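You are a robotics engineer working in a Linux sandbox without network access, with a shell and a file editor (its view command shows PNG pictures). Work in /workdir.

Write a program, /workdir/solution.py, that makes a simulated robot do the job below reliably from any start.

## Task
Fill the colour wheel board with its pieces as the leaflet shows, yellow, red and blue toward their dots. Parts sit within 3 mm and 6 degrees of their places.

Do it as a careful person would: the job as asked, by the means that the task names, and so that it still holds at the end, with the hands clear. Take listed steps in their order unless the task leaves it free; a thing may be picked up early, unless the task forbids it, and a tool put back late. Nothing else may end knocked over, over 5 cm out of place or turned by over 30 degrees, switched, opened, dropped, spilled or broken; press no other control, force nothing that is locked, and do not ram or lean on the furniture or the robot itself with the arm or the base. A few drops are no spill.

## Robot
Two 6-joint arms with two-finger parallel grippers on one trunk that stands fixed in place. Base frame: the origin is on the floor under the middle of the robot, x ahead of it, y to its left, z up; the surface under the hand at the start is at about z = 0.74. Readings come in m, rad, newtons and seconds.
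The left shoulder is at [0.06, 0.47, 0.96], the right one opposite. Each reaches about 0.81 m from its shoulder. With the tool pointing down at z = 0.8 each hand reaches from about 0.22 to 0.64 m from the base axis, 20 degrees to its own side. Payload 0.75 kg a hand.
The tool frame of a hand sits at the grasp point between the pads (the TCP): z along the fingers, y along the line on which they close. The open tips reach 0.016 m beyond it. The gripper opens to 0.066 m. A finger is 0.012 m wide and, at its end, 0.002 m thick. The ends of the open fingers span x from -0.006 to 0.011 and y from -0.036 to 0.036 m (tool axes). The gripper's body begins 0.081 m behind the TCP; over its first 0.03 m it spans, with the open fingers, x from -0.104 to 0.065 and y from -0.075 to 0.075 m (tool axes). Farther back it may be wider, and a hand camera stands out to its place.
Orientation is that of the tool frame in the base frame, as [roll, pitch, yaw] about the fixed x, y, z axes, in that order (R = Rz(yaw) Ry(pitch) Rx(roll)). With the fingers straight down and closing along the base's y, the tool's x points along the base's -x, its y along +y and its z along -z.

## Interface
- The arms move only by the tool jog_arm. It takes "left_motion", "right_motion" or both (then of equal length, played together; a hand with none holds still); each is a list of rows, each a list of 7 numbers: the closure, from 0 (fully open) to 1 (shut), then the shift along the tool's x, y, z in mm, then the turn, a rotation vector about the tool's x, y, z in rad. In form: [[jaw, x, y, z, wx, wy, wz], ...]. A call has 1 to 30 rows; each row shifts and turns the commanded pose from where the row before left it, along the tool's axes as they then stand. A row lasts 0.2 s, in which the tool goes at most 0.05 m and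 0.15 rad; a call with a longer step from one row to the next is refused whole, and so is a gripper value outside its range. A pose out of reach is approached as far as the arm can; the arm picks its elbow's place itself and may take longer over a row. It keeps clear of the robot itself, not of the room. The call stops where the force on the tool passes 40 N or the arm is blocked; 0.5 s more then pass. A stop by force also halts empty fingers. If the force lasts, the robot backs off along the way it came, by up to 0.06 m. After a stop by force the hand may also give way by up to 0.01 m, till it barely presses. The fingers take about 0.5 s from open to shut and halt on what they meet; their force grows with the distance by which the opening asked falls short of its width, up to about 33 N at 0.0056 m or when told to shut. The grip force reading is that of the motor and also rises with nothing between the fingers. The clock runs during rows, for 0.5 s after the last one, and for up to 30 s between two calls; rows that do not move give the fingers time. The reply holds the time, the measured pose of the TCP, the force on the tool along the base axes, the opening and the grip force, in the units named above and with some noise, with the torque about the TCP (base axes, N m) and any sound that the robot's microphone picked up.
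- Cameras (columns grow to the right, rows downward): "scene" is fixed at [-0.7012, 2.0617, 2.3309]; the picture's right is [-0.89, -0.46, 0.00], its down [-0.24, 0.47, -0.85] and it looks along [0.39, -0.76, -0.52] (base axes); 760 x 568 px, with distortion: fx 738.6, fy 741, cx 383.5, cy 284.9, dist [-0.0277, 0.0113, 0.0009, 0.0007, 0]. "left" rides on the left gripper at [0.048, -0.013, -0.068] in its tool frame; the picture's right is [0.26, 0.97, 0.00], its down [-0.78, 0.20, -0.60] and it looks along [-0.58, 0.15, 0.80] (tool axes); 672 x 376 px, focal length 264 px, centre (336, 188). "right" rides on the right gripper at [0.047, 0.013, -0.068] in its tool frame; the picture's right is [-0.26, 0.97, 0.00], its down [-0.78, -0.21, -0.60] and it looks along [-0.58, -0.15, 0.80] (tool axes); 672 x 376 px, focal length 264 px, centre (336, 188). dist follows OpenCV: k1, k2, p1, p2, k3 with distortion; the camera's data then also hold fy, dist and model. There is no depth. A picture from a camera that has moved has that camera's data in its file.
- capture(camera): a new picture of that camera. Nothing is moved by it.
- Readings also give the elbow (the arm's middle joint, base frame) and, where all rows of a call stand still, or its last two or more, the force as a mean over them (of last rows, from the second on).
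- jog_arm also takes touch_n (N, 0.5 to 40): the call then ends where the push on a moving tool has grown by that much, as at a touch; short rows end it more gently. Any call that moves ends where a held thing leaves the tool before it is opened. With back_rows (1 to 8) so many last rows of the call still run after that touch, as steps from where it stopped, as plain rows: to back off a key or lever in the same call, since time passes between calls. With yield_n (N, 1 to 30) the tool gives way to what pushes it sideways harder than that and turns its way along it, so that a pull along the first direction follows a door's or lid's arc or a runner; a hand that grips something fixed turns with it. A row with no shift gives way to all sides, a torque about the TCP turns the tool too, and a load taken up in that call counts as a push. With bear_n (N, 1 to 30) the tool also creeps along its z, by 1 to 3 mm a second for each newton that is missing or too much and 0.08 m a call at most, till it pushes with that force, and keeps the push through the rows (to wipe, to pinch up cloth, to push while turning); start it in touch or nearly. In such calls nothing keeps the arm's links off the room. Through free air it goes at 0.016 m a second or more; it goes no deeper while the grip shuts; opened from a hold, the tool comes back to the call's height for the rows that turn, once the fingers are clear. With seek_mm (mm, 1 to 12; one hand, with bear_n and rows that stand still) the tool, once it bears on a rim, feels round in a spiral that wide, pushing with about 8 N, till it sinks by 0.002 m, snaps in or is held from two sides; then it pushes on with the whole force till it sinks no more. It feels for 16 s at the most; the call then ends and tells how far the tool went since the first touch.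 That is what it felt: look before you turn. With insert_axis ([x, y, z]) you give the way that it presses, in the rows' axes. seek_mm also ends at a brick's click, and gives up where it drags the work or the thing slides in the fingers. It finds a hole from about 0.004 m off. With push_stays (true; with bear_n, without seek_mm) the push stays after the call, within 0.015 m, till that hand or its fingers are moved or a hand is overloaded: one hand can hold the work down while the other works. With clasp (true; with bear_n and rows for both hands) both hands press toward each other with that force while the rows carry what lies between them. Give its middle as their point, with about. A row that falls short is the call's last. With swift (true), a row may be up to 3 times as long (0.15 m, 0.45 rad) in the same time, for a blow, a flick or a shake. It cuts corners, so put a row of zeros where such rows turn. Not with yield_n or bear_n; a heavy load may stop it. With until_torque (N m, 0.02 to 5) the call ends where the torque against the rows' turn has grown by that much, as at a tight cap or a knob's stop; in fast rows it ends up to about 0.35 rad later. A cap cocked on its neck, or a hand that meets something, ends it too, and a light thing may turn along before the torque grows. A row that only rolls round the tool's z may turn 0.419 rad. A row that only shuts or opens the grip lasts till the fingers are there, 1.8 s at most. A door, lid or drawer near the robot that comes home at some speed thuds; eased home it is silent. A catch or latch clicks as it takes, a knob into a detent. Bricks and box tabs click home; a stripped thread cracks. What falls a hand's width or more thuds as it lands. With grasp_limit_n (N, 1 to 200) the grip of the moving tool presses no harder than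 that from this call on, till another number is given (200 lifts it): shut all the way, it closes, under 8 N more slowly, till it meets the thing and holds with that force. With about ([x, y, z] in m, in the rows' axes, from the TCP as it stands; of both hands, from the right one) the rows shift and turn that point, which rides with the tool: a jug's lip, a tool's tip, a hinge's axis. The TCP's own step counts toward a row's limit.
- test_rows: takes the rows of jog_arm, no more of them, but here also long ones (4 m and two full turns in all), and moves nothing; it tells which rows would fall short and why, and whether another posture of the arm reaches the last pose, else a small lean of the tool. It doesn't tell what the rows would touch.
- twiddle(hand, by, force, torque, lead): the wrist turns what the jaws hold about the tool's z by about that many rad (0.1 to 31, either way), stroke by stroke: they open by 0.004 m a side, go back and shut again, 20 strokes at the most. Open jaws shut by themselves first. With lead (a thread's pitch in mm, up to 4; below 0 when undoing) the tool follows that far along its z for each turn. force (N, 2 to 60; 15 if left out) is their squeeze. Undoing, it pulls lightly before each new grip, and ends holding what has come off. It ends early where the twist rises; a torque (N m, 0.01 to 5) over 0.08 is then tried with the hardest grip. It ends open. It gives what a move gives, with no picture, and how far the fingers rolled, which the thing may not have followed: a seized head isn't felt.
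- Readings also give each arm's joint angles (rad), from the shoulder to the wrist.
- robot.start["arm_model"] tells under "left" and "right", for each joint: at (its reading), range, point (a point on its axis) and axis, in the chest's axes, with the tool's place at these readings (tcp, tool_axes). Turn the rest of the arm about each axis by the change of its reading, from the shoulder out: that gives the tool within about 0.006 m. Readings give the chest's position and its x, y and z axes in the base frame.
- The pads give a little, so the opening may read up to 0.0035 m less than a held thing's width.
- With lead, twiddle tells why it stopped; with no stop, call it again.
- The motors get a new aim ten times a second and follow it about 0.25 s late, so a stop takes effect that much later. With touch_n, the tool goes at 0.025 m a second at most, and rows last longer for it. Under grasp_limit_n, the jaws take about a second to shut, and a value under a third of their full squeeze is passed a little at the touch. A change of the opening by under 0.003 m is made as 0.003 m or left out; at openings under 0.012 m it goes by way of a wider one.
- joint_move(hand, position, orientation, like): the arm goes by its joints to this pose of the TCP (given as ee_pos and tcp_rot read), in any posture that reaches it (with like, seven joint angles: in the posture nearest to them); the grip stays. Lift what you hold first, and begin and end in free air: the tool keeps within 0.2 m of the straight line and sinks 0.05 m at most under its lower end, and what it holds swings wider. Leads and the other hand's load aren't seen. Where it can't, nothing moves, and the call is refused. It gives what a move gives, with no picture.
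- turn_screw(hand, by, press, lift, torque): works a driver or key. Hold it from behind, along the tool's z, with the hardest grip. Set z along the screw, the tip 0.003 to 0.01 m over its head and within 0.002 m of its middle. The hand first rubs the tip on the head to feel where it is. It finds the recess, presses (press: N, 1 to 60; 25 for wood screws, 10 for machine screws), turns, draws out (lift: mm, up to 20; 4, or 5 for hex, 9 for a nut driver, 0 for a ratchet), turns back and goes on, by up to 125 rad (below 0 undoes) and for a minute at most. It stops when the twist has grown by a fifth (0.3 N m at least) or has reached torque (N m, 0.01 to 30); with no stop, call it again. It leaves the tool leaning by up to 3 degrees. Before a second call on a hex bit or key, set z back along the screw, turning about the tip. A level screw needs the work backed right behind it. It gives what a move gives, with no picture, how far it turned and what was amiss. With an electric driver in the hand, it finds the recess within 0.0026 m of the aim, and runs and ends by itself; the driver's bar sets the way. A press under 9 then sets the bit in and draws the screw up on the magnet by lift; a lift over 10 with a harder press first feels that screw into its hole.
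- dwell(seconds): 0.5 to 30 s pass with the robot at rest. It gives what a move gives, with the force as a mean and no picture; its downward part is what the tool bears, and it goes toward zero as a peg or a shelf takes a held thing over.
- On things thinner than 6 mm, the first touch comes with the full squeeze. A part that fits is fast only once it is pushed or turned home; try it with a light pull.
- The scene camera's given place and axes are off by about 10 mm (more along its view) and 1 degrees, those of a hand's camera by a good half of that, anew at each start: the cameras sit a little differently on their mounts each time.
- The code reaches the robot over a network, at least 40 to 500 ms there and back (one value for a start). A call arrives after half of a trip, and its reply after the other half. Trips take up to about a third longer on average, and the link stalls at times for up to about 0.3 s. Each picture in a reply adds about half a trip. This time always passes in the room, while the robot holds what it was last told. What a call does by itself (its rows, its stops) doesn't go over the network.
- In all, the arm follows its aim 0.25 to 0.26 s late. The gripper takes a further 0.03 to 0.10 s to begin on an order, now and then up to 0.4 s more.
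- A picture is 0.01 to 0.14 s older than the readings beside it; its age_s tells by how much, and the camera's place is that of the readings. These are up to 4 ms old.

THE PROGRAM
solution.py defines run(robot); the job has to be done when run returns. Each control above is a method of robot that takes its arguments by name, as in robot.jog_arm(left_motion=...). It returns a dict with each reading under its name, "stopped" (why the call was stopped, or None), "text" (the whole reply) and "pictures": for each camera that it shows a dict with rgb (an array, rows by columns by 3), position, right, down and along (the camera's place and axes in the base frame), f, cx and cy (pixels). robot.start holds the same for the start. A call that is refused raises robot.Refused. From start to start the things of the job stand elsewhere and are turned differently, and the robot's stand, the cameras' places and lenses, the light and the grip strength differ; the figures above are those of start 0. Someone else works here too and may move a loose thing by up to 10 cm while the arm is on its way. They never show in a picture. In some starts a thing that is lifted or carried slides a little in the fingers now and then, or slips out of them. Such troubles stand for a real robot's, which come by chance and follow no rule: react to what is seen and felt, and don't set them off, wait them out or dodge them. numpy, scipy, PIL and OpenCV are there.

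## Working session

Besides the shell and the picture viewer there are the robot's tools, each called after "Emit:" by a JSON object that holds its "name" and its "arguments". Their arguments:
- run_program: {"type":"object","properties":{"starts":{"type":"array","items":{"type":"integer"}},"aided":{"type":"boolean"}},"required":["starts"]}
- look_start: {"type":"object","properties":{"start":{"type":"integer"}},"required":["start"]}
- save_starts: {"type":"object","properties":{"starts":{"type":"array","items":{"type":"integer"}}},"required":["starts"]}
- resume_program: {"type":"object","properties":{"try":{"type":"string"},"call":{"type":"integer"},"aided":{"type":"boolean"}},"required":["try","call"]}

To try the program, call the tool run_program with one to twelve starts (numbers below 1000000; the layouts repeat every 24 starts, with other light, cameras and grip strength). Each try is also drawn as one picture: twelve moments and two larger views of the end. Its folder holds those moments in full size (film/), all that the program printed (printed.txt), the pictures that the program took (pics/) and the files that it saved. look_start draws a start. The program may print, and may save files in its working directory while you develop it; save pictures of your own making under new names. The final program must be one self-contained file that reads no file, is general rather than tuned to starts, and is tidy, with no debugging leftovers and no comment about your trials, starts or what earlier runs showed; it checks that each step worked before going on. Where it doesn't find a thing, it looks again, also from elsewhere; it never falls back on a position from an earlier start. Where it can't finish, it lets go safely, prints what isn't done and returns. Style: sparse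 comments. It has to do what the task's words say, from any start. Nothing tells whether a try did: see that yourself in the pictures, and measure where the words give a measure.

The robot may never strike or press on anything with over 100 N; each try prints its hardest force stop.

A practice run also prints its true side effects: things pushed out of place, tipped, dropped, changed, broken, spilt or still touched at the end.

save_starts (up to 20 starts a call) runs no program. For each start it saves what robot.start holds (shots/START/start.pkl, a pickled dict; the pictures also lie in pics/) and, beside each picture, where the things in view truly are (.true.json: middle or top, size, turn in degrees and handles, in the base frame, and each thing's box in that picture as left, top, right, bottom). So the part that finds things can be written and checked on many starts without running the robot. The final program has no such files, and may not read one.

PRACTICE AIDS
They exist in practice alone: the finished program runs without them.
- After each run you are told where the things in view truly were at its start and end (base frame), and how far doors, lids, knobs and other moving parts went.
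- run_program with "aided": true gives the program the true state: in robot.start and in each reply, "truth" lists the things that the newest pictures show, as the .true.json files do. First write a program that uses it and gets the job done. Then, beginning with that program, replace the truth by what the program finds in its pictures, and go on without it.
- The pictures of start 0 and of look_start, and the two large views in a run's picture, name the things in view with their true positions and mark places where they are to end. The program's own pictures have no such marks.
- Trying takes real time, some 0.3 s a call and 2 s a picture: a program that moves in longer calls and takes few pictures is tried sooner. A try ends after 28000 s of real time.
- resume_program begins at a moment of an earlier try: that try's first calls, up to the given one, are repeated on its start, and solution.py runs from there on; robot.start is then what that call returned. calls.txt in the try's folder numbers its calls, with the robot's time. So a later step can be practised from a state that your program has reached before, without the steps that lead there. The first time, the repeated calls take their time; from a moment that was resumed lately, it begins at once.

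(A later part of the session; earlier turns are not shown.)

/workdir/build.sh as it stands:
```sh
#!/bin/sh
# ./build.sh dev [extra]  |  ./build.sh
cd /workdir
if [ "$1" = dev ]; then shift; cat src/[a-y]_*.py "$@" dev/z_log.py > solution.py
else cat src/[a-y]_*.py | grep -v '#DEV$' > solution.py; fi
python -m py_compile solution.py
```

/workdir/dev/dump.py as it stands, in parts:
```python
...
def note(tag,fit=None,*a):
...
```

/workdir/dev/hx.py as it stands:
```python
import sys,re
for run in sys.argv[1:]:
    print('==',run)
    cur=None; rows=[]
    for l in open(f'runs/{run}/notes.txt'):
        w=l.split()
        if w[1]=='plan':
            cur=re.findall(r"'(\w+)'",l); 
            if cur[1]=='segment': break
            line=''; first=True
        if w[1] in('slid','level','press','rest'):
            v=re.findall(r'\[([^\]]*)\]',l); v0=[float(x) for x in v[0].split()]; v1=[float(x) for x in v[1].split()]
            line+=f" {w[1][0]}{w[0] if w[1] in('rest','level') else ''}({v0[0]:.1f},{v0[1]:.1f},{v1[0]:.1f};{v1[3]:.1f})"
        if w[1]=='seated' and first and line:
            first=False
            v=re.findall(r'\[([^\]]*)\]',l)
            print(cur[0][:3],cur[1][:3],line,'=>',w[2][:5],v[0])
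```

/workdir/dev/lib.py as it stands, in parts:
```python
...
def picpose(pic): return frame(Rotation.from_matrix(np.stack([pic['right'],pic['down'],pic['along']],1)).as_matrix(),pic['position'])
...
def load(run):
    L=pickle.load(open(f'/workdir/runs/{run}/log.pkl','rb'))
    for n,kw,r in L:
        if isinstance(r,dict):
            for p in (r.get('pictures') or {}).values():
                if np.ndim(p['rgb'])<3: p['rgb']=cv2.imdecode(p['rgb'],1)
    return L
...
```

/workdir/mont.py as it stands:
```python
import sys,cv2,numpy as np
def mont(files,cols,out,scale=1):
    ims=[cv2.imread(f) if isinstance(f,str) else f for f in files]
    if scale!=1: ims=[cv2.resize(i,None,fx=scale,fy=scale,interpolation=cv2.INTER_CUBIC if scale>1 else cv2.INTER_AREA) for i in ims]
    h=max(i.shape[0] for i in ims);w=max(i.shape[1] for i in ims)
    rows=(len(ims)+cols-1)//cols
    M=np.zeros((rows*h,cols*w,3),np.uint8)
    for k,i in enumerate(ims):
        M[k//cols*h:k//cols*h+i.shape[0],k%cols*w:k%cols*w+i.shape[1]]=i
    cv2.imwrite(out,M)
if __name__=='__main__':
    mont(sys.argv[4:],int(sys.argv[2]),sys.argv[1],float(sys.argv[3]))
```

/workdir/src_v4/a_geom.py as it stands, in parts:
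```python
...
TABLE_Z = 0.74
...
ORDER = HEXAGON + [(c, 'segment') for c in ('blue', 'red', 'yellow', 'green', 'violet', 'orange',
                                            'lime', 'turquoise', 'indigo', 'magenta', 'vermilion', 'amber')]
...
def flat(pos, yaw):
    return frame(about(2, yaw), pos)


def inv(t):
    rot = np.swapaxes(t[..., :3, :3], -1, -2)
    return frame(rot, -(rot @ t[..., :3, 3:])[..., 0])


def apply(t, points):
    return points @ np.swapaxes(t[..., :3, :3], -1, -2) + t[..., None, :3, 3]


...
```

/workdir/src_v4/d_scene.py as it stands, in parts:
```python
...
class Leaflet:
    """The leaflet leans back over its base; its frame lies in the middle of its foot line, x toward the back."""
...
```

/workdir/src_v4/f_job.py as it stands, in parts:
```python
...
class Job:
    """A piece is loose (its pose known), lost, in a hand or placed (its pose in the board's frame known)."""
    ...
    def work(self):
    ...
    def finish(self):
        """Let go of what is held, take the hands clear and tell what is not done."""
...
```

Emit:
{"name": "run_program", "arguments": {"starts": [50,52,56,57,58,59,61,63], "aided": true}}

```text
start 50: the program ran to its end; ended at 1073 s after 579 calls; force stops 0; side effects: none; picture: runs/018_start50/film.png
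truly, at the start (base frame, m): yellow segment middle [0.575, 0.141, 0.752], turned 6.0 degrees; amber segment middle [0.387, 0.31, 0.753], turned 22.0 degrees; orange segment middle [0.608, 0.252, 0.752], turned 15.0 degrees; vermilion segment middle [0.355, -0.063, 0.753], turned -88.0 degrees; red segment middle [0.426, -0.289, 0.752], turned 62.0 degrees; magenta segment middle [0.575, -0.146, 0.753], turned 130.0 degrees; violet segment middle [0.42, -0.401, 0.752], turned -149.0 degrees; indigo segment middle [0.471, 0.185, 0.753], turned 113.0 degrees; blue segment middle [0.691, -0.268, 0.752], turned 175.0 degrees; turquoise segment middle [0.353, 0.422, 0.753], turned -99.0 degrees; green segment middle [0.346, -0.14, 0.752], turned 95.0 degrees; lime segment middle [0.365, 0.112, 0.753], turned 114.0 degrees; yellow kite middle [0.501, 0.306, 0.752], turned 94.0 degrees; red kite middle [0.652, 0.412, 0.752], turned 177.0 degrees; blue kite middle [0.442, 0.402, 0.752], turned 180.0 degrees; orange triangle middle [0.656, -0.389, 0.752], turned -80.0 degrees
truly, at the end (base frame, m): yellow segment middle [0.588, 0.0, 0.768], turned -90.0 degrees; amber segment middle [0.576, -0.046, 0.769], turned -120.0 degrees; orange segment middle [0.542, -0.081, 0.768], turned -150.0 degrees; vermilion segment middle [0.495, -0.093, 0.769], turned 180.0 degrees; red segment middle [0.448, -0.081, 0.768], turned 150.0 degrees; magenta segment middle [0.414, -0.047, 0.769], turned 120.0 degrees; violet segment middle [0.402, 0.0, 0.768], turned 90.0 degrees; indigo segment middle [0.415, 0.047, 0.769], turned 60.0 degrees; blue segment middle [0.448, 0.08, 0.768], turned 30.0 degrees; turquoise segment middle [0.495, 0.093, 0.769], turned 0.0 degrees; green segment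 middle [0.542, 0.08, 0.768], turned -30.0 degrees; lime segment middle [0.576, 0.046, 0.769], turned -60.0 degrees; yellow kite middle [0.531, 0.0, 0.768], turned -89.0 degrees; red kite middle [0.477, -0.032, 0.768], turned 150.0 degrees; blue kite middle [0.477, 0.031, 0.768], turned 30.0 degrees; orange triangle middle [0.522, -0.047, 0.768], turned -150.0 degrees
All 18 pieces lie in their places.
calls 580 sim 1072.9 real 1448 cpu 105 MB 327

start 52: the program ran to its end; ended at 1222 s after 564 calls; force stops 0; side effects: none; picture: runs/018_start52/film.png
truly, at the start (base frame, m): yellow segment middle [0.445, 0.428, 0.752], turned 4.0 degrees; amber segment middle [0.368, 0.461, 0.753], turned -174.0 degrees; orange segment middle [0.355, 0.103, 0.752], turned 143.0 degrees; vermilion segment middle [0.319, -0.249, 0.753], turned -22.0 degrees; red segment middle [0.376, -0.159, 0.752], turned 62.0 degrees; magenta segment middle [0.479, -0.163, 0.753], turned 17.0 degrees; violet segment middle [0.339, -0.341, 0.752], turned 138.0 degrees; indigo segment middle [0.423, 0.345, 0.753], turned 154.0 degrees; blue segment middle [0.349, -0.072, 0.752], turned 153.0 degrees; turquoise segment middle [0.368, 0.259, 0.753], turned -45.0 degrees; green segment middle [0.565, -0.09, 0.752], turned 149.0 degrees; lime segment middle [0.518, 0.466, 0.753], turned 112.0 degrees; yellow kite middle [0.58, 0.357, 0.752], turned 93.0 degrees; red kite middle [0.611, 0.49, 0.752], turned 141.0 degrees; blue kite middle [0.497, 0.246, 0.752], turned 102.0 degrees; orange triangle middle [0.488, -0.24, 0.752], turned 174.0 degrees
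truly, at the end (base frame, m): yellow segment middle [0.588, 0.05, 0.768], turned -90.0 degrees; amber segment middle [0.575, 0.003, 0.769], turned -120.0 degrees; orange segment middle [0.541, -0.031, 0.768], turned -150.0 degrees; vermilion segment middle [0.495, -0.043, 0.769], turned -180.0 degrees; red segment middle [0.449, -0.031, 0.768], turned 150.0 degrees; magenta segment middle [0.415, 0.003, 0.769], turned 120.0 degrees; violet segment middle [0.402, 0.05, 0.768], turned 90.0 degrees; indigo segment middle [0.415, 0.097, 0.769], turned 60.0 degrees; blue segment middle [0.448, 0.13, 0.768], turned 30.0 degrees; green segment middle [0.541, 0.131, 0.768], turned -30.0 degrees; lime segment middle [0.576, 0.096, 0.769], turned -60.0 degrees; yellow kite middle [0.531, 0.049, 0.768], turned -90.0 degrees; red kite middle [0.477, 0.018, 0.768], turned 150.0 degrees; blue kite middle [0.477, 0.082, 0.768], turned 30.0 degrees; orange triangle middle [0.522, 0.003, 0.768], turned -150.0 degrees; violet triangle middle [0.44, 0.05, 0.768], turned 90.0 degrees
Blue segment: it does not lie as it did.
All 18 pieces lie in their places.
calls 565 sim 1221.6 real 1573 cpu 92 MB 325

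start 56: the program ran to its end; ended at 927 s after 536 calls; force stops 0; side effects: none; picture: runs/018_start56/film.png
truly, at the start (base frame, m): yellow segment middle [0.34, 0.224, 0.752], turned 73.0 degrees; amber segment middle [0.362, 0.32, 0.753], turned 35.0 degrees; orange segment middle [0.321, 0.141, 0.752], turned 33.0 degrees; vermilion segment middle [0.321, -0.39, 0.753], turned -155.0 degrees; red segment middle [0.304, -0.024, 0.752], turned 144.0 degrees; magenta segment middle [0.299, -0.134, 0.753], turned 93.0 degrees; violet segment middle [0.369, -0.304, 0.752], turned -42.0 degrees; indigo segment middle [0.475, 0.488, 0.753], turned -49.0 degrees; blue segment middle [0.528, -0.133, 0.752], turned 165.0 degrees; turquoise segment middle [0.351, 0.448, 0.753], turned -3.0 degrees; green segment middle [0.463, -0.36, 0.752], turned 19.0 degrees; lime segment middle [0.434, 0.367, 0.753], turned -74.0 degrees; yellow kite middle [0.538, 0.333, 0.752], turned -163.0 degrees; red kite middle [0.662, 0.376, 0.752], turned 117.0 degrees; blue kite middle [0.465, 0.22, 0.752], turned -1.0 degrees; orange triangle middle [0.593, -0.37, 0.752], turned -132.0 degrees
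truly, at the end (base frame, m): yellow segment middle [0.538, 0.05, 0.768], turned -89.0 degrees; amber segment middle [0.525, 0.003, 0.769], turned -120.0 degrees; orange segment middle [0.492, -0.03, 0.768], turned -150.0 degrees; vermilion segment middle [0.445, -0.043, 0.769], turned -179.0 degrees; red segment middle [0.398, -0.03, 0.768], turned 150.0 degrees; magenta segment middle [0.365, 0.003, 0.769], turned 120.0 degrees; indigo segment middle [0.365, 0.096, 0.769], turned 60.0 degrees; blue segment middle [0.399, 0.13, 0.768], turned 30.0 degrees; turquoise segment middle [0.445, 0.143, 0.769], turned 0.0 degrees; green segment middle [0.492, 0.13, 0.768], turned -30.0 degrees; lime segment middle [0.526, 0.096, 0.769], turned -60.0 degrees; yellow kite middle [0.481, 0.05, 0.768], turned -91.0 degrees; red kite middle [0.428, 0.018, 0.768], turned 150.0 degrees; blue kite middle [0.427, 0.082, 0.768], turned 30.0 degrees; orange triangle middle [0.472, 0.003, 0.768], turned -150.0 degrees; violet triangle middle [0.391, 0.05, 0.768], turned 90.0 degrees
All 18 pieces lie in their places.
calls 537 sim 926.7 real 1282 cpu 90 MB 325

start 57: the program ran to its end; ended at 1280 s after 627 calls; force stops 0; side effects: none; picture: runs/018_start57/film.png
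truly, at the start (base frame, m): yellow segment middle [0.566, 0.298, 0.752], turned 103.0 degrees; amber segment middle [0.511, 0.178, 0.753], turned -114.0 degrees; orange segment middle [0.375, -0.137, 0.752], turned -171.0 degrees; vermilion segment middle [0.367, -0.207, 0.753], turned 91.0 degrees; red segment middle [0.363, -0.295, 0.752], turned -59.0 degrees; magenta segment middle [0.458, -0.461, 0.753], turned 33.0 degrees; violet segment middle [0.347, -0.383, 0.752], turned -52.0 degrees; indigo segment middle [0.441, 0.286, 0.753], turned -4.0 degrees; blue segment middle [0.456, -0.165, 0.752], turned 3.0 degrees; turquoise segment middle [0.366, 0.092, 0.753], turned 18.0 degrees; green segment middle [0.492, -0.384, 0.752], turned 169.0 degrees; lime segment middle [0.58, 0.23, 0.753], turned -5.0 degrees; yellow kite middle [0.688, 0.28, 0.752], turned 101.0 degrees; red kite middle [0.359, 0.393, 0.752], turned 119.0 degrees; blue kite middle [0.554, 0.437, 0.752], turned -82.0 degrees; orange triangle middle [0.596, -0.413, 0.752], turned 134.0 degrees
truly, at the end (base frame, m): yellow segment middle [0.588, 0.0, 0.768], turned -90.0 degrees; amber segment middle [0.576, -0.046, 0.769], turned -120.0 degrees; orange segment middle [0.542, -0.08, 0.768], turned -150.0 degrees; vermilion segment middle [0.495, -0.093, 0.769], turned 180.0 degrees; red segment middle [0.449, -0.08, 0.768], turned 150.0 degrees; magenta segment middle [0.414, -0.047, 0.769], turned 120.0 degrees; violet segment middle [0.402, 0.0, 0.768], turned 90.0 degrees; indigo segment middle [0.415, 0.046, 0.769], turned 60.0 degrees; blue segment middle [0.448, 0.08, 0.768], turned 30.0 degrees; turquoise segment middle [0.495, 0.093, 0.769], turned 0.0 degrees; green segment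 middle [0.541, 0.081, 0.768], turned -30.0 degrees; lime segment middle [0.576, 0.047, 0.769], turned -60.0 degrees; yellow kite middle [0.531, 0.001, 0.768], turned -90.0 degrees; red kite middle [0.476, -0.031, 0.768], turned 150.0 degrees; blue kite middle [0.476, 0.032, 0.768], turned 30.0 degrees; orange triangle middle [0.522, -0.047, 0.768], turned -150.0 degrees
truly, parts that move: teal mailer left inner wall turns from 90 (shut) to 0 (open) degrees: 0 at the start, 0 to 0 on the way, 0 at the end
Blue segment: it is not where it was.
All 18 pieces lie in their places.
calls 628 sim 1280.3 real 1697 cpu 110 MB 362

start 58: the program ran to its end; ended at 932 s after 561 calls; force stops 0; side effects: none; picture: runs/018_start58/film.png
truly, at the start (base frame, m): yellow segment middle [0.39, 0.332, 0.752], turned 158.0 degrees; amber segment middle [0.325, 0.093, 0.753], turned 62.0 degrees; orange segment middle [0.348, 0.207, 0.752], turned -85.0 degrees; vermilion segment middle [0.443, -0.489, 0.753], turned -31.0 degrees; red segment middle [0.371, -0.206, 0.752], turned 170.0 degrees; magenta segment middle [0.295, -0.239, 0.753], turned 176.0 degrees; violet segment middle [0.364, -0.399, 0.752], turned 31.0 degrees; indigo segment middle [0.545, 0.211, 0.753], turned 55.0 degrees; blue segment middle [0.369, -0.139, 0.752], turned 26.0 degrees; turquoise segment middle [0.383, 0.416, 0.753], turned -149.0 degrees; green segment middle [0.469, -0.325, 0.752], turned -3.0 degrees; lime segment middle [0.281, -0.179, 0.753], turned -156.0 degrees; yellow kite middle [0.554, 0.307, 0.752], turned -124.0 degrees; red kite middle [0.58, 0.417, 0.752], turned -109.0 degrees; blue kite middle [0.45, 0.181, 0.752], turned 17.0 degrees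; orange triangle middle [0.67, -0.374, 0.752], turned -137.0 degrees
truly, at the end (base frame, m): yellow segment middle [0.538, 0.0, 0.768], turned -90.0 degrees; amber segment middle [0.526, -0.046, 0.769], turned -120.0 degrees; orange segment middle [0.492, -0.081, 0.768], turned -150.0 degrees; vermilion segment middle [0.445, -0.093, 0.769], turned -180.0 degrees; red segment middle [0.398, -0.08, 0.768], turned 150.0 degrees; magenta segment middle [0.364, -0.047, 0.769], turned 120.0 degrees; violet segment middle [0.352, 0.0, 0.768], turned 90.0 degrees; indigo segment middle [0.364, 0.046, 0.769], turned 60.0 degrees; blue segment middle [0.399, 0.08, 0.768], turned 30.0 degrees; turquoise segment middle [0.445, 0.093, 0.769], turned 0.0 degrees; green segment middle [0.491, 0.081, 0.768], turned -30.0 degrees; lime segment middle [0.526, 0.046, 0.769], turned -60.0 degrees; yellow kite middle [0.482, 0.0, 0.768], turned -91.0 degrees; red kite middle [0.427, -0.031, 0.768], turned 150.0 degrees; blue kite middle [0.427, 0.032, 0.768], turned 30.0 degrees; orange triangle middle [0.472, -0.047, 0.768], turned -150.0 degrees
All 18 pieces lie in their places.
calls 562 sim 931.6 real 1266 cpu 96 MB 364

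start 59: the program ran to its end; ended at 931 s after 570 calls; force stops 0; side effects: none; picture: runs/018_start59/film.png
truly, at the start (base frame, m): yellow segment middle [0.367, 0.154, 0.752], turned -16.0 degrees; amber segment middle [0.371, 0.073, 0.753], turned -13.0 degrees; orange segment middle [0.534, 0.326, 0.752], turned -119.0 degrees; vermilion segment middle [0.388, -0.276, 0.753], turned -176.0 degrees; red segment middle [0.407, -0.558, 0.752], turned 171.0 degrees; magenta segment middle [0.395, -0.174, 0.753], turned 29.0 degrees; violet segment middle [0.449, -0.384, 0.752], turned 45.0 degrees; indigo segment middle [0.667, 0.382, 0.753], turned 152.0 degrees; blue segment middle [0.57, -0.179, 0.752], turned -129.0 degrees; turquoise segment middle [0.365, 0.249, 0.753], turned 111.0 degrees; green segment middle [0.345, -0.396, 0.752], turned 163.0 degrees; lime segment middle [0.421, 0.398, 0.753], turned 19.0 degrees; yellow kite middle [0.509, 0.246, 0.752], turned -92.0 degrees; red kite middle [0.644, 0.281, 0.752], turned 5.0 degrees; blue kite middle [0.503, 0.108, 0.752], turned -83.0 degrees; orange triangle middle [0.545, -0.543, 0.752], turned 75.0 degrees
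truly, at the end (base frame, m): yellow segment middle [0.588, -0.05, 0.768], turned -90.0 degrees; amber segment middle [0.576, -0.096, 0.769], turned -120.0 degrees; orange segment middle [0.542, -0.13, 0.768], turned -150.0 degrees; vermilion segment middle [0.495, -0.143, 0.769], turned 180.0 degrees; red segment middle [0.448, -0.131, 0.768], turned 150.0 degrees; magenta segment middle [0.414, -0.096, 0.769], turned 120.0 degrees; violet segment middle [0.402, -0.05, 0.768], turned 90.0 degrees; indigo segment middle [0.414, -0.003, 0.769], turned 60.0 degrees; blue segment middle [0.449, 0.03, 0.768], turned 30.0 degrees; turquoise segment middle [0.495, 0.043, 0.769], turned -1.0 degrees; green segment middle [0.541, 0.031, 0.768], turned -30.0 degrees; lime segment middle [0.576, -0.004, 0.769], turned -60.0 degrees; yellow kite middle [0.531, -0.049, 0.768], turned -90.0 degrees; red kite middle [0.476, -0.082, 0.768], turned 150.0 degrees; blue kite middle [0.477, -0.018, 0.768], turned 30.0 degrees; orange triangle middle [0.522, -0.097, 0.768], turned -150.0 degrees
All 18 pieces lie in their places.
calls 571 sim 930.7 real 1307 cpu 95 MB 332

start 61: the program ran to its end; ended at 1015 s after 543 calls; force stops 0; side effects: none; picture: runs/018_start61/film.png
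truly, at the start (base frame, m): yellow segment middle [0.576, 0.4, 0.752], turned -1.0 degrees; amber segment middle [0.378, 0.195, 0.753], turned 144.0 degrees; orange segment middle [0.6, 0.189, 0.752], turned -106.0 degrees; vermilion segment middle [0.482, -0.251, 0.753], turned 157.0 degrees; red segment middle [0.338, -0.038, 0.752], turned -102.0 degrees; magenta segment middle [0.444, -0.321, 0.753], turned 171.0 degrees; violet segment middle [0.442, -0.386, 0.752], turned -149.0 degrees; indigo segment middle [0.424, 0.432, 0.753], turned -128.0 degrees; blue segment middle [0.534, -0.153, 0.752], turned 171.0 degrees; turquoise segment middle [0.357, 0.355, 0.753], turned -106.0 degrees; green segment middle [0.343, -0.314, 0.752], turned -65.0 degrees; lime segment middle [0.34, 0.094, 0.753], turned 98.0 degrees; yellow kite middle [0.487, 0.334, 0.752], turned 49.0 degrees; red kite middle [0.506, 0.486, 0.752], turned -171.0 degrees; blue kite middle [0.496, 0.22, 0.752], turned -127.0 degrees; orange triangle middle [0.425, -0.152, 0.752], turned -160.0 degrees
truly, at the end (base frame, m): yellow segment middle [0.588, 0.05, 0.768], turned -90.0 degrees; amber segment middle [0.575, 0.003, 0.769], turned -120.0 degrees; orange segment middle [0.541, -0.031, 0.768], turned -150.0 degrees; vermilion segment middle [0.495, -0.043, 0.769], turned -180.0 degrees; red segment middle [0.448, -0.03, 0.768], turned 150.0 degrees; magenta segment middle [0.414, 0.003, 0.769], turned 120.0 degrees; violet segment middle [0.402, 0.05, 0.768], turned 90.0 degrees; indigo segment middle [0.414, 0.096, 0.769], turned 60.0 degrees; blue segment middle [0.448, 0.13, 0.768], turned 30.0 degrees; turquoise segment middle [0.495, 0.143, 0.769], turned 1.0 degrees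; green segment middle [0.542, 0.131, 0.768], turned -30.0 degrees; lime segment middle [0.576, 0.096, 0.769], turned -60.0 degrees; yellow kite middle [0.532, 0.05, 0.768], turned -90.0 degrees; red kite middle [0.476, 0.018, 0.768], turned 150.0 degrees; blue kite middle [0.477, 0.081, 0.768], turned 30.0 degrees; orange triangle middle [0.522, 0.003, 0.768], turned -150.0 degrees
All 18 pieces lie in their places.
calls 544 sim 1015.3 real 1363 cpu 92 MB 333

start 63: the program ran to its end; ended at 1009 s after 551 calls; force stops 0; side effects: none; picture: runs/018_start63/film.png
truly, at the start (base frame, m): yellow segment middle [0.427, 0.388, 0.752], turned -127.0 degrees; amber segment middle [0.35, 0.313, 0.753], turned -57.0 degrees; orange segment middle [0.607, 0.227, 0.752], turned -89.0 degrees; vermilion segment middle [0.324, -0.044, 0.753], turned 76.0 degrees; red segment middle [0.383, -0.165, 0.752], turned 44.0 degrees; magenta segment middle [0.485, -0.103, 0.753], turned 42.0 degrees; violet segment middle [0.61, -0.093, 0.752], turned 96.0 degrees; indigo segment middle [0.469, 0.193, 0.753], turned 4.0 degrees; blue segment middle [0.357, -0.419, 0.752], turned -180.0 degrees; turquoise segment middle [0.427, 0.486, 0.753], turned -101.0 degrees; green segment middle [0.477, -0.206, 0.752], turned 59.0 degrees; lime segment middle [0.346, 0.494, 0.753], turned -22.0 degrees; yellow kite middle [0.634, 0.363, 0.752], turned -102.0 degrees; red kite middle [0.527, 0.433, 0.752], turned -108.0 degrees; blue kite middle [0.537, 0.331, 0.752], turned 167.0 degrees; orange triangle middle [0.708, -0.293, 0.752], turned 36.0 degrees
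truly, at the end (base frame, m): yellow segment middle [0.588, 0.05, 0.768], turned -90.0 degrees; amber segment middle [0.576, 0.004, 0.769], turned -120.0 degrees; orange segment middle [0.542, -0.031, 0.768], turned -150.0 degrees; vermilion segment middle [0.495, -0.043, 0.769], turned 180.0 degrees; red segment middle [0.448, -0.031, 0.768], turned 150.0 degrees; magenta segment middle [0.414, 0.003, 0.769], turned 120.0 degrees; violet segment middle [0.402, 0.05, 0.768], turned 90.0 degrees; indigo segment middle [0.415, 0.097, 0.769], turned 60.0 degrees; blue segment middle [0.448, 0.131, 0.768], turned 30.0 degrees; turquoise segment middle [0.495, 0.143, 0.769], turned 0.0 degrees; green segment middle [0.541, 0.131, 0.768], turned -30.0 degrees; lime segment middle [0.575, 0.096, 0.769], turned -60.0 degrees; yellow kite middle [0.532, 0.05, 0.768], turned -90.0 degrees; red kite middle [0.477, 0.018, 0.768], turned 150.0 degrees; blue kite middle [0.478, 0.08, 0.768], turned 30.0 degrees; orange triangle middle [0.523, 0.004, 0.768], turned -150.0 degrees
All 18 pieces lie in their places.
calls 552 sim 1008.7 real 1383 cpu 93 MB 350
```

View /workdir/runs/018_start57/film.png

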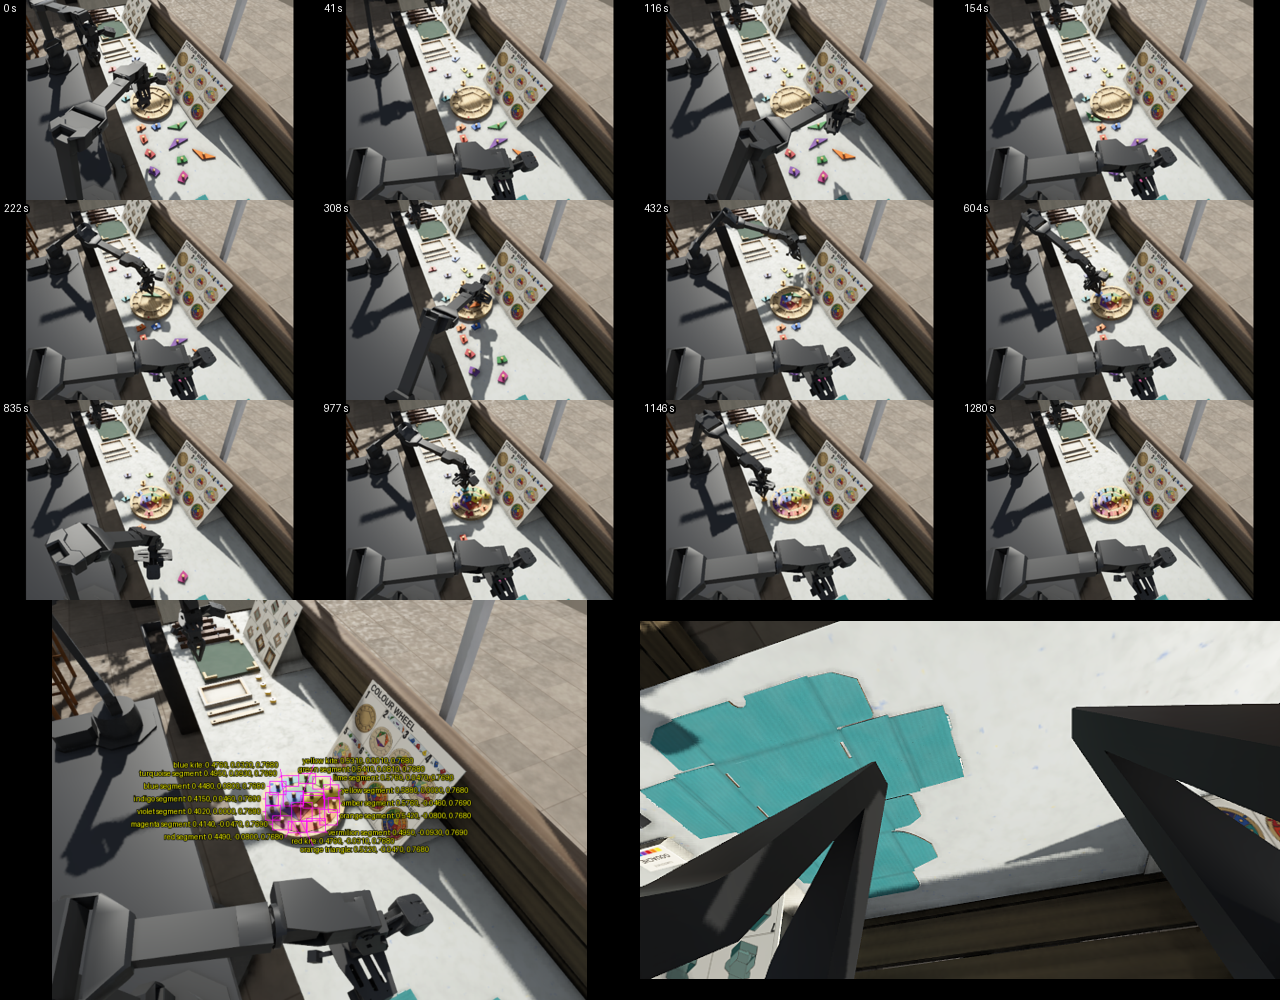

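```bash
cd /workdir && ls v | head -80 | tr '\n' ' '; python dev/hx.py 018_start{50,52,56,57,58,59,61,63} | sed -E 's/ s\(.*(r[0-9]+\()/ \1/' | awk '{printf "%s%s", $0, (NR%2? "   ||  ":"\n")}' | cut -c1-170
```

```text
a.png b.png c.png o1.txt o2.txt r1.pkl r2.pkl s.png s_tri.png toy21.txt toy3.txt == 018_start50   ||  gre tri  r72(2.1,-0.5,0.7;-0.1) => 0.212 -2.   0.8 -0.1
vio tri  r98(1.7,0.4,1.1;-0.1) => 0.433 -0.2 -0.5  0.1   ||  ora tri  r129(1.1,0.8,3.5;0.5) => 0.317 -0.   1.  -0.1
blu kit  r154(1.6,0.2,0.8;0.1) => 0.496  0.9 -0.2 -0.3   ||  red kit  r183(1.4,0.3,0.5;0.0) => 0.172 0.7 0.  0.2
yel kit  r208(1.7,0.1,1.0;0.0) => 0.321 0.4 0.6 0.9   ||  == 018_start52
gre tri  r77(0.9,0.1,0.7;-0.2) => 0.453  0.3  0.2 -0.3   ||  vio tri  r123(0.9,-0.5,2.6;-0.1) => 0.447  0.1 -0.1  0.2
ora tri  r155(0.4,-0.5,1.7;-0.1) => 0.239  0.  -0.4  0.2   ||  blu kit  r182(1.7,-0.0,2.6;-0.0) => 0.503  1.  -0.7  0.3
red kit  r208(1.2,-0.1,0.8;-0.6) => 0.184 0.5 0.5 0.1   ||  yel kit  r233(0.9,0.2,1.6;0.1) => 0.381  0.5 -0.3  0.2
== 018_start56   ||  gre tri  r74(0.8,-0.2,0.9;-0.1) => 0.375 -0.5 -0.5  0.3
vio tri  r98(0.9,-0.8,1.3;-0.1) => 0.378 -0.4 -0.8 -0.1   ||  ora tri  r124(1.1,-0.1,0.5;0.0) => 0.366  0.1  0.6 -0.2
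blu kit  r149(1.6,-0.2,2.4;-0.1) => 0.503  0.7 -0.1 -0.    ||  red kit  r174(1.5,0.2,2.6;-0.0) => 0.361 -0.2  0.9  0.4
yel kit  r202(2.5,0.1,1.2;0.0) => 0.231  0.5 -0.2 -0.4   ||  == 018_start57
gre tri  r92(0.9,0.7,0.4;0.1) => 0.432  0.1  0.3 -0.    ||  vio tri  r118(1.1,0.5,0.5;-0.1) => 0.358  0.2 -0.1  0.1
ora tri  r142(0.9,0.5,2.3;0.4) => 0.349 -0.3  0.9  0.3   ||  blu kit  r171(1.6,-0.3,0.6;0.1) => 0.374  1.6  0.  -0.3
red kit  r197(1.0,-0.5,0.6;-0.4) => 0.192  0.3 -0.2  0.1   ||  yel kit  r238(0.6,0.7,1.3;-0.1) => 0.233 0.3 1.3 0.4
== 018_start58   ||  gre tri  r58(0.9,0.3,0.5;0.2) => 0.284 -0.9  0.5 -0.1
vio tri  r84(1.2,0.5,0.8;0.1) => 0.475  0.1 -0.1  0.4   ||  ora tri  r115(0.3,0.3,2.8;0.2) => 0.355 -0.5  0.1 -0.4
blu kit  r139(1.3,-0.5,0.6;0.1) => 0.465  1.6 -0.3  0.3   ||  red kit  r165(0.9,-0.2,0.6;0.0) => 0.341  0.4 -0.2  0.2
yel kit  r190(1.8,-0.2,0.7;0.0) => 0.313  1.   0.6 -0.6   ||  == 018_start59
gre tri  r67(0.7,-0.2,0.4;-0.1) => 0.247 -1.6  0.6 -0.7   ||  vio tri  r91(1.6,-0.6,0.4;-0.2) => 0.460 -0.2 -0.4  0.3
ora tri  r114(1.3,-0.3,1.1;-0.0) => 0.372 -0.1  0.   0.1   ||  blu kit  r142(1.4,0.5,1.7;-0.0) => 0.415 0.9 0.2 0.4
red kit  r185(1.7,-0.2,0.8;-0.1) => 0.213  1.2 -1.3  0.1   ||  yel kit  r208(2.0,-0.1,1.1;-0.2) => 0.439 0.6 1.3 0. 
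== 018_start61   ||  gre tri  r77(1.2,0.0,0.4;0.4) => 0.252 -0.5 -0.5 -0.5
vio tri  r116(0.4,0.1,0.4;0.2) => 0.319 -0.2 -0.6  0.9   ||  ora tri  r145(1.3,-0.2,1.0;0.1) => 0.237 -0.1 -0.3  0.3
blu kit  r171(1.1,-0.4,1.7;0.2) => 0.354  0.2 -0.3 -0.2   ||  red kit  r194(1.4,-0.3,1.7;-0.1) => 0.354  1.3 -0.4 -0.2
yel kit  r216(2.9,-0.1,0.8;0.2) => 0.415  1.2  0.5 -0.3   ||  == 018_start63
gre tri  r63(0.9,0.4,1.7;0.1) => 0.327 -0.5  0.6 -0.5   ||  vio tri  r88(1.1,-0.2,2.3;-0.2) => 0.452  0.8 -0.2 -0.3
ora tri  r130(0.8,-0.2,0.2;0.1) => 0.320 -0.4  1.2 -0.1   ||  blu kit  r160(0.5,-0.3,2.4;0.1) => 0.463 -1.3 -0.3 -0.4
red kit  r186(1.3,-0.1,2.0;0.0) => 0.283  0.5  0.1 -0.2   ||  yel kit  r211(1.5,0.7,0.4;0.2) => 0.092  0.9  0.3 -0.3
```

```bash
cd /workdir && export OMP_NUM_THREADS=1 && cat > dev/leaf.py <<'E'
from lib import *
best=[]
for run,bx,by in (('018_start57',.495,0),('018_start50',.495,0),('018_start58',.445,0),('018_start56',.445,.05),('018_start52',.495,.05)):
    L=load(run)
    lf=Leaflet(flat((bx+.14,by-.015,TABLE_Z),0))
    us,vs=np.linspace(.23,-.23,1150),np.linspace(.32,-.01,825)
    P=apply(lf.pose,us[None,:,None]*np.array([0,1,0])+vs[:,None,None]*lf.RISE)
    for k,(n,kw,r) in enumerate(L):
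        if not isinstance(r,dict): continue
        for c,p in (r.get('pictures') or {}).items():
            if c=='scene': continue
            T=inv(picpose(p)); X=apply(T,P[::25,::25]); uv=X[...,:2]/np.maximum(X[...,2:],1e-3)*p['f']+(p['cx'],p['cy'])
            ok=(X[...,2]>.02)&(uv[...,0]>0)&(uv[...,0]<672)&(uv[...,1]>0)&(uv[...,1]<300)
            d=inv(inv(picpose(p))@lf.pose)[:3,3]@lf.FACE
            if d>.05: best.append((ok.mean()**2*d/np.mean(norm(X,axis=2))**2,run,k,c,p,P))
best.sort(key=lambda b:-b[0])
ims=[]
for sc,run,k,c,p,P in best[:2]:
    print(sc,run,k,c)
    X=apply(inv(picpose(p)),P); uv=np.float32(X[...,:2]/np.maximum(X[...,2:],1e-3)*p['f']+(p['cx'],p['cy']))
    ims.append(cv2.resize(cv2.remap(p['rgb'],uv,None,cv2.INTER_CUBIC)[...,::-1],None,fx=.65,fy=.65,interpolation=cv2.INTER_AREA))
cv2.imwrite('v/a.png',np.hstack(ims))
E
cd dev && python leaf.py 2>&1 | tail -3; ls ../v/a.png v 2>/dev/null
```

```text
1.0056103419825118 018_start56 36 left
0.9487412878211456 018_start52 36 left
../v/a.png
```

```bash
cd /workdir && OMP_NUM_THREADS=1 python dev/leaf.py
```

```text
1.0056103419825118 018_start56 36 left
0.9487412878211456 018_start52 36 left
```

View /workdir/v/a.png

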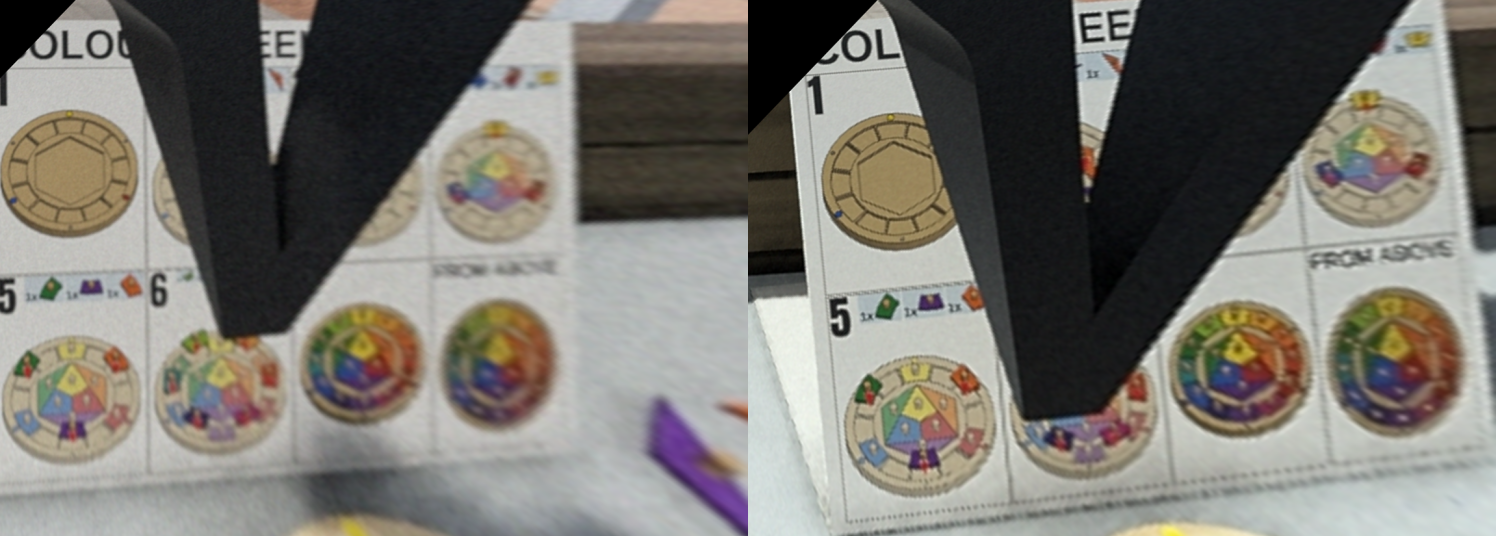

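```bash
cd /workdir && cat > dev/fault.py <<'E'


class _Faulty:
    def __init__(s, robot, job):
        s._r, s.job, s.start, s.Refused = robot, job, robot.start, robot.Refused
        s.rng = np.random.default_rng(int(abs(robot.start['left_ee_pos'][0] * 1e4 + robot.start['right_ee_pos'][1] * 1e6)))
        s.todo = {ORDER[k] for k in s.rng.choice(18, 6, replace=False)}
    def __getattr__(s, n): return getattr(s._r, n)
    def jog_arm(s, **kw):
        (key, rows), = kw.items(); job = s.job[0] if s.job else None
        if job and job.holder and key.startswith(job.holder.hand) and job.name in s.todo and len(rows) > 5 and rows[0][0] == 1 and s.rng.random() < .4:
            s.todo.discard(job.name)
            k = int(s.rng.integers(1, len(rows) - 2)); rows = [list(r) for r in rows]
            rows[k][0] = rows[k + 1][0] = .7
            stop = s.rng.random() < .5
            note('FAULT', None, job.name, k, len(rows), stop)
            r = s._r.jog_arm(**{key: rows[:k + 2] + [[1, 0, 0, 0, 0, 0, 0]] if stop else rows})
            note('FAULT2', None, r['stopped'], r[job.holder.hand + '_grip_width'], r.get('text', '')[-150:].replace('\n', ' '))
            return dict(r, stopped=r['stopped'] or 'stopped (test)') if stop else r
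        return s._r.jog_arm(**kw)

def run(robot):
    box = []
    job = Job(_Faulty(robot, box)); box.append(job)
    try:
        job.work()
    finally:
        job.finish()
E
./build.sh dev dev/fault.py; rm -f runs/01[0-5]_*/log.pkl.bak; df -h . | tail -1
```

```text
/dev/vda        252G  4.2G   77G   6% /
```

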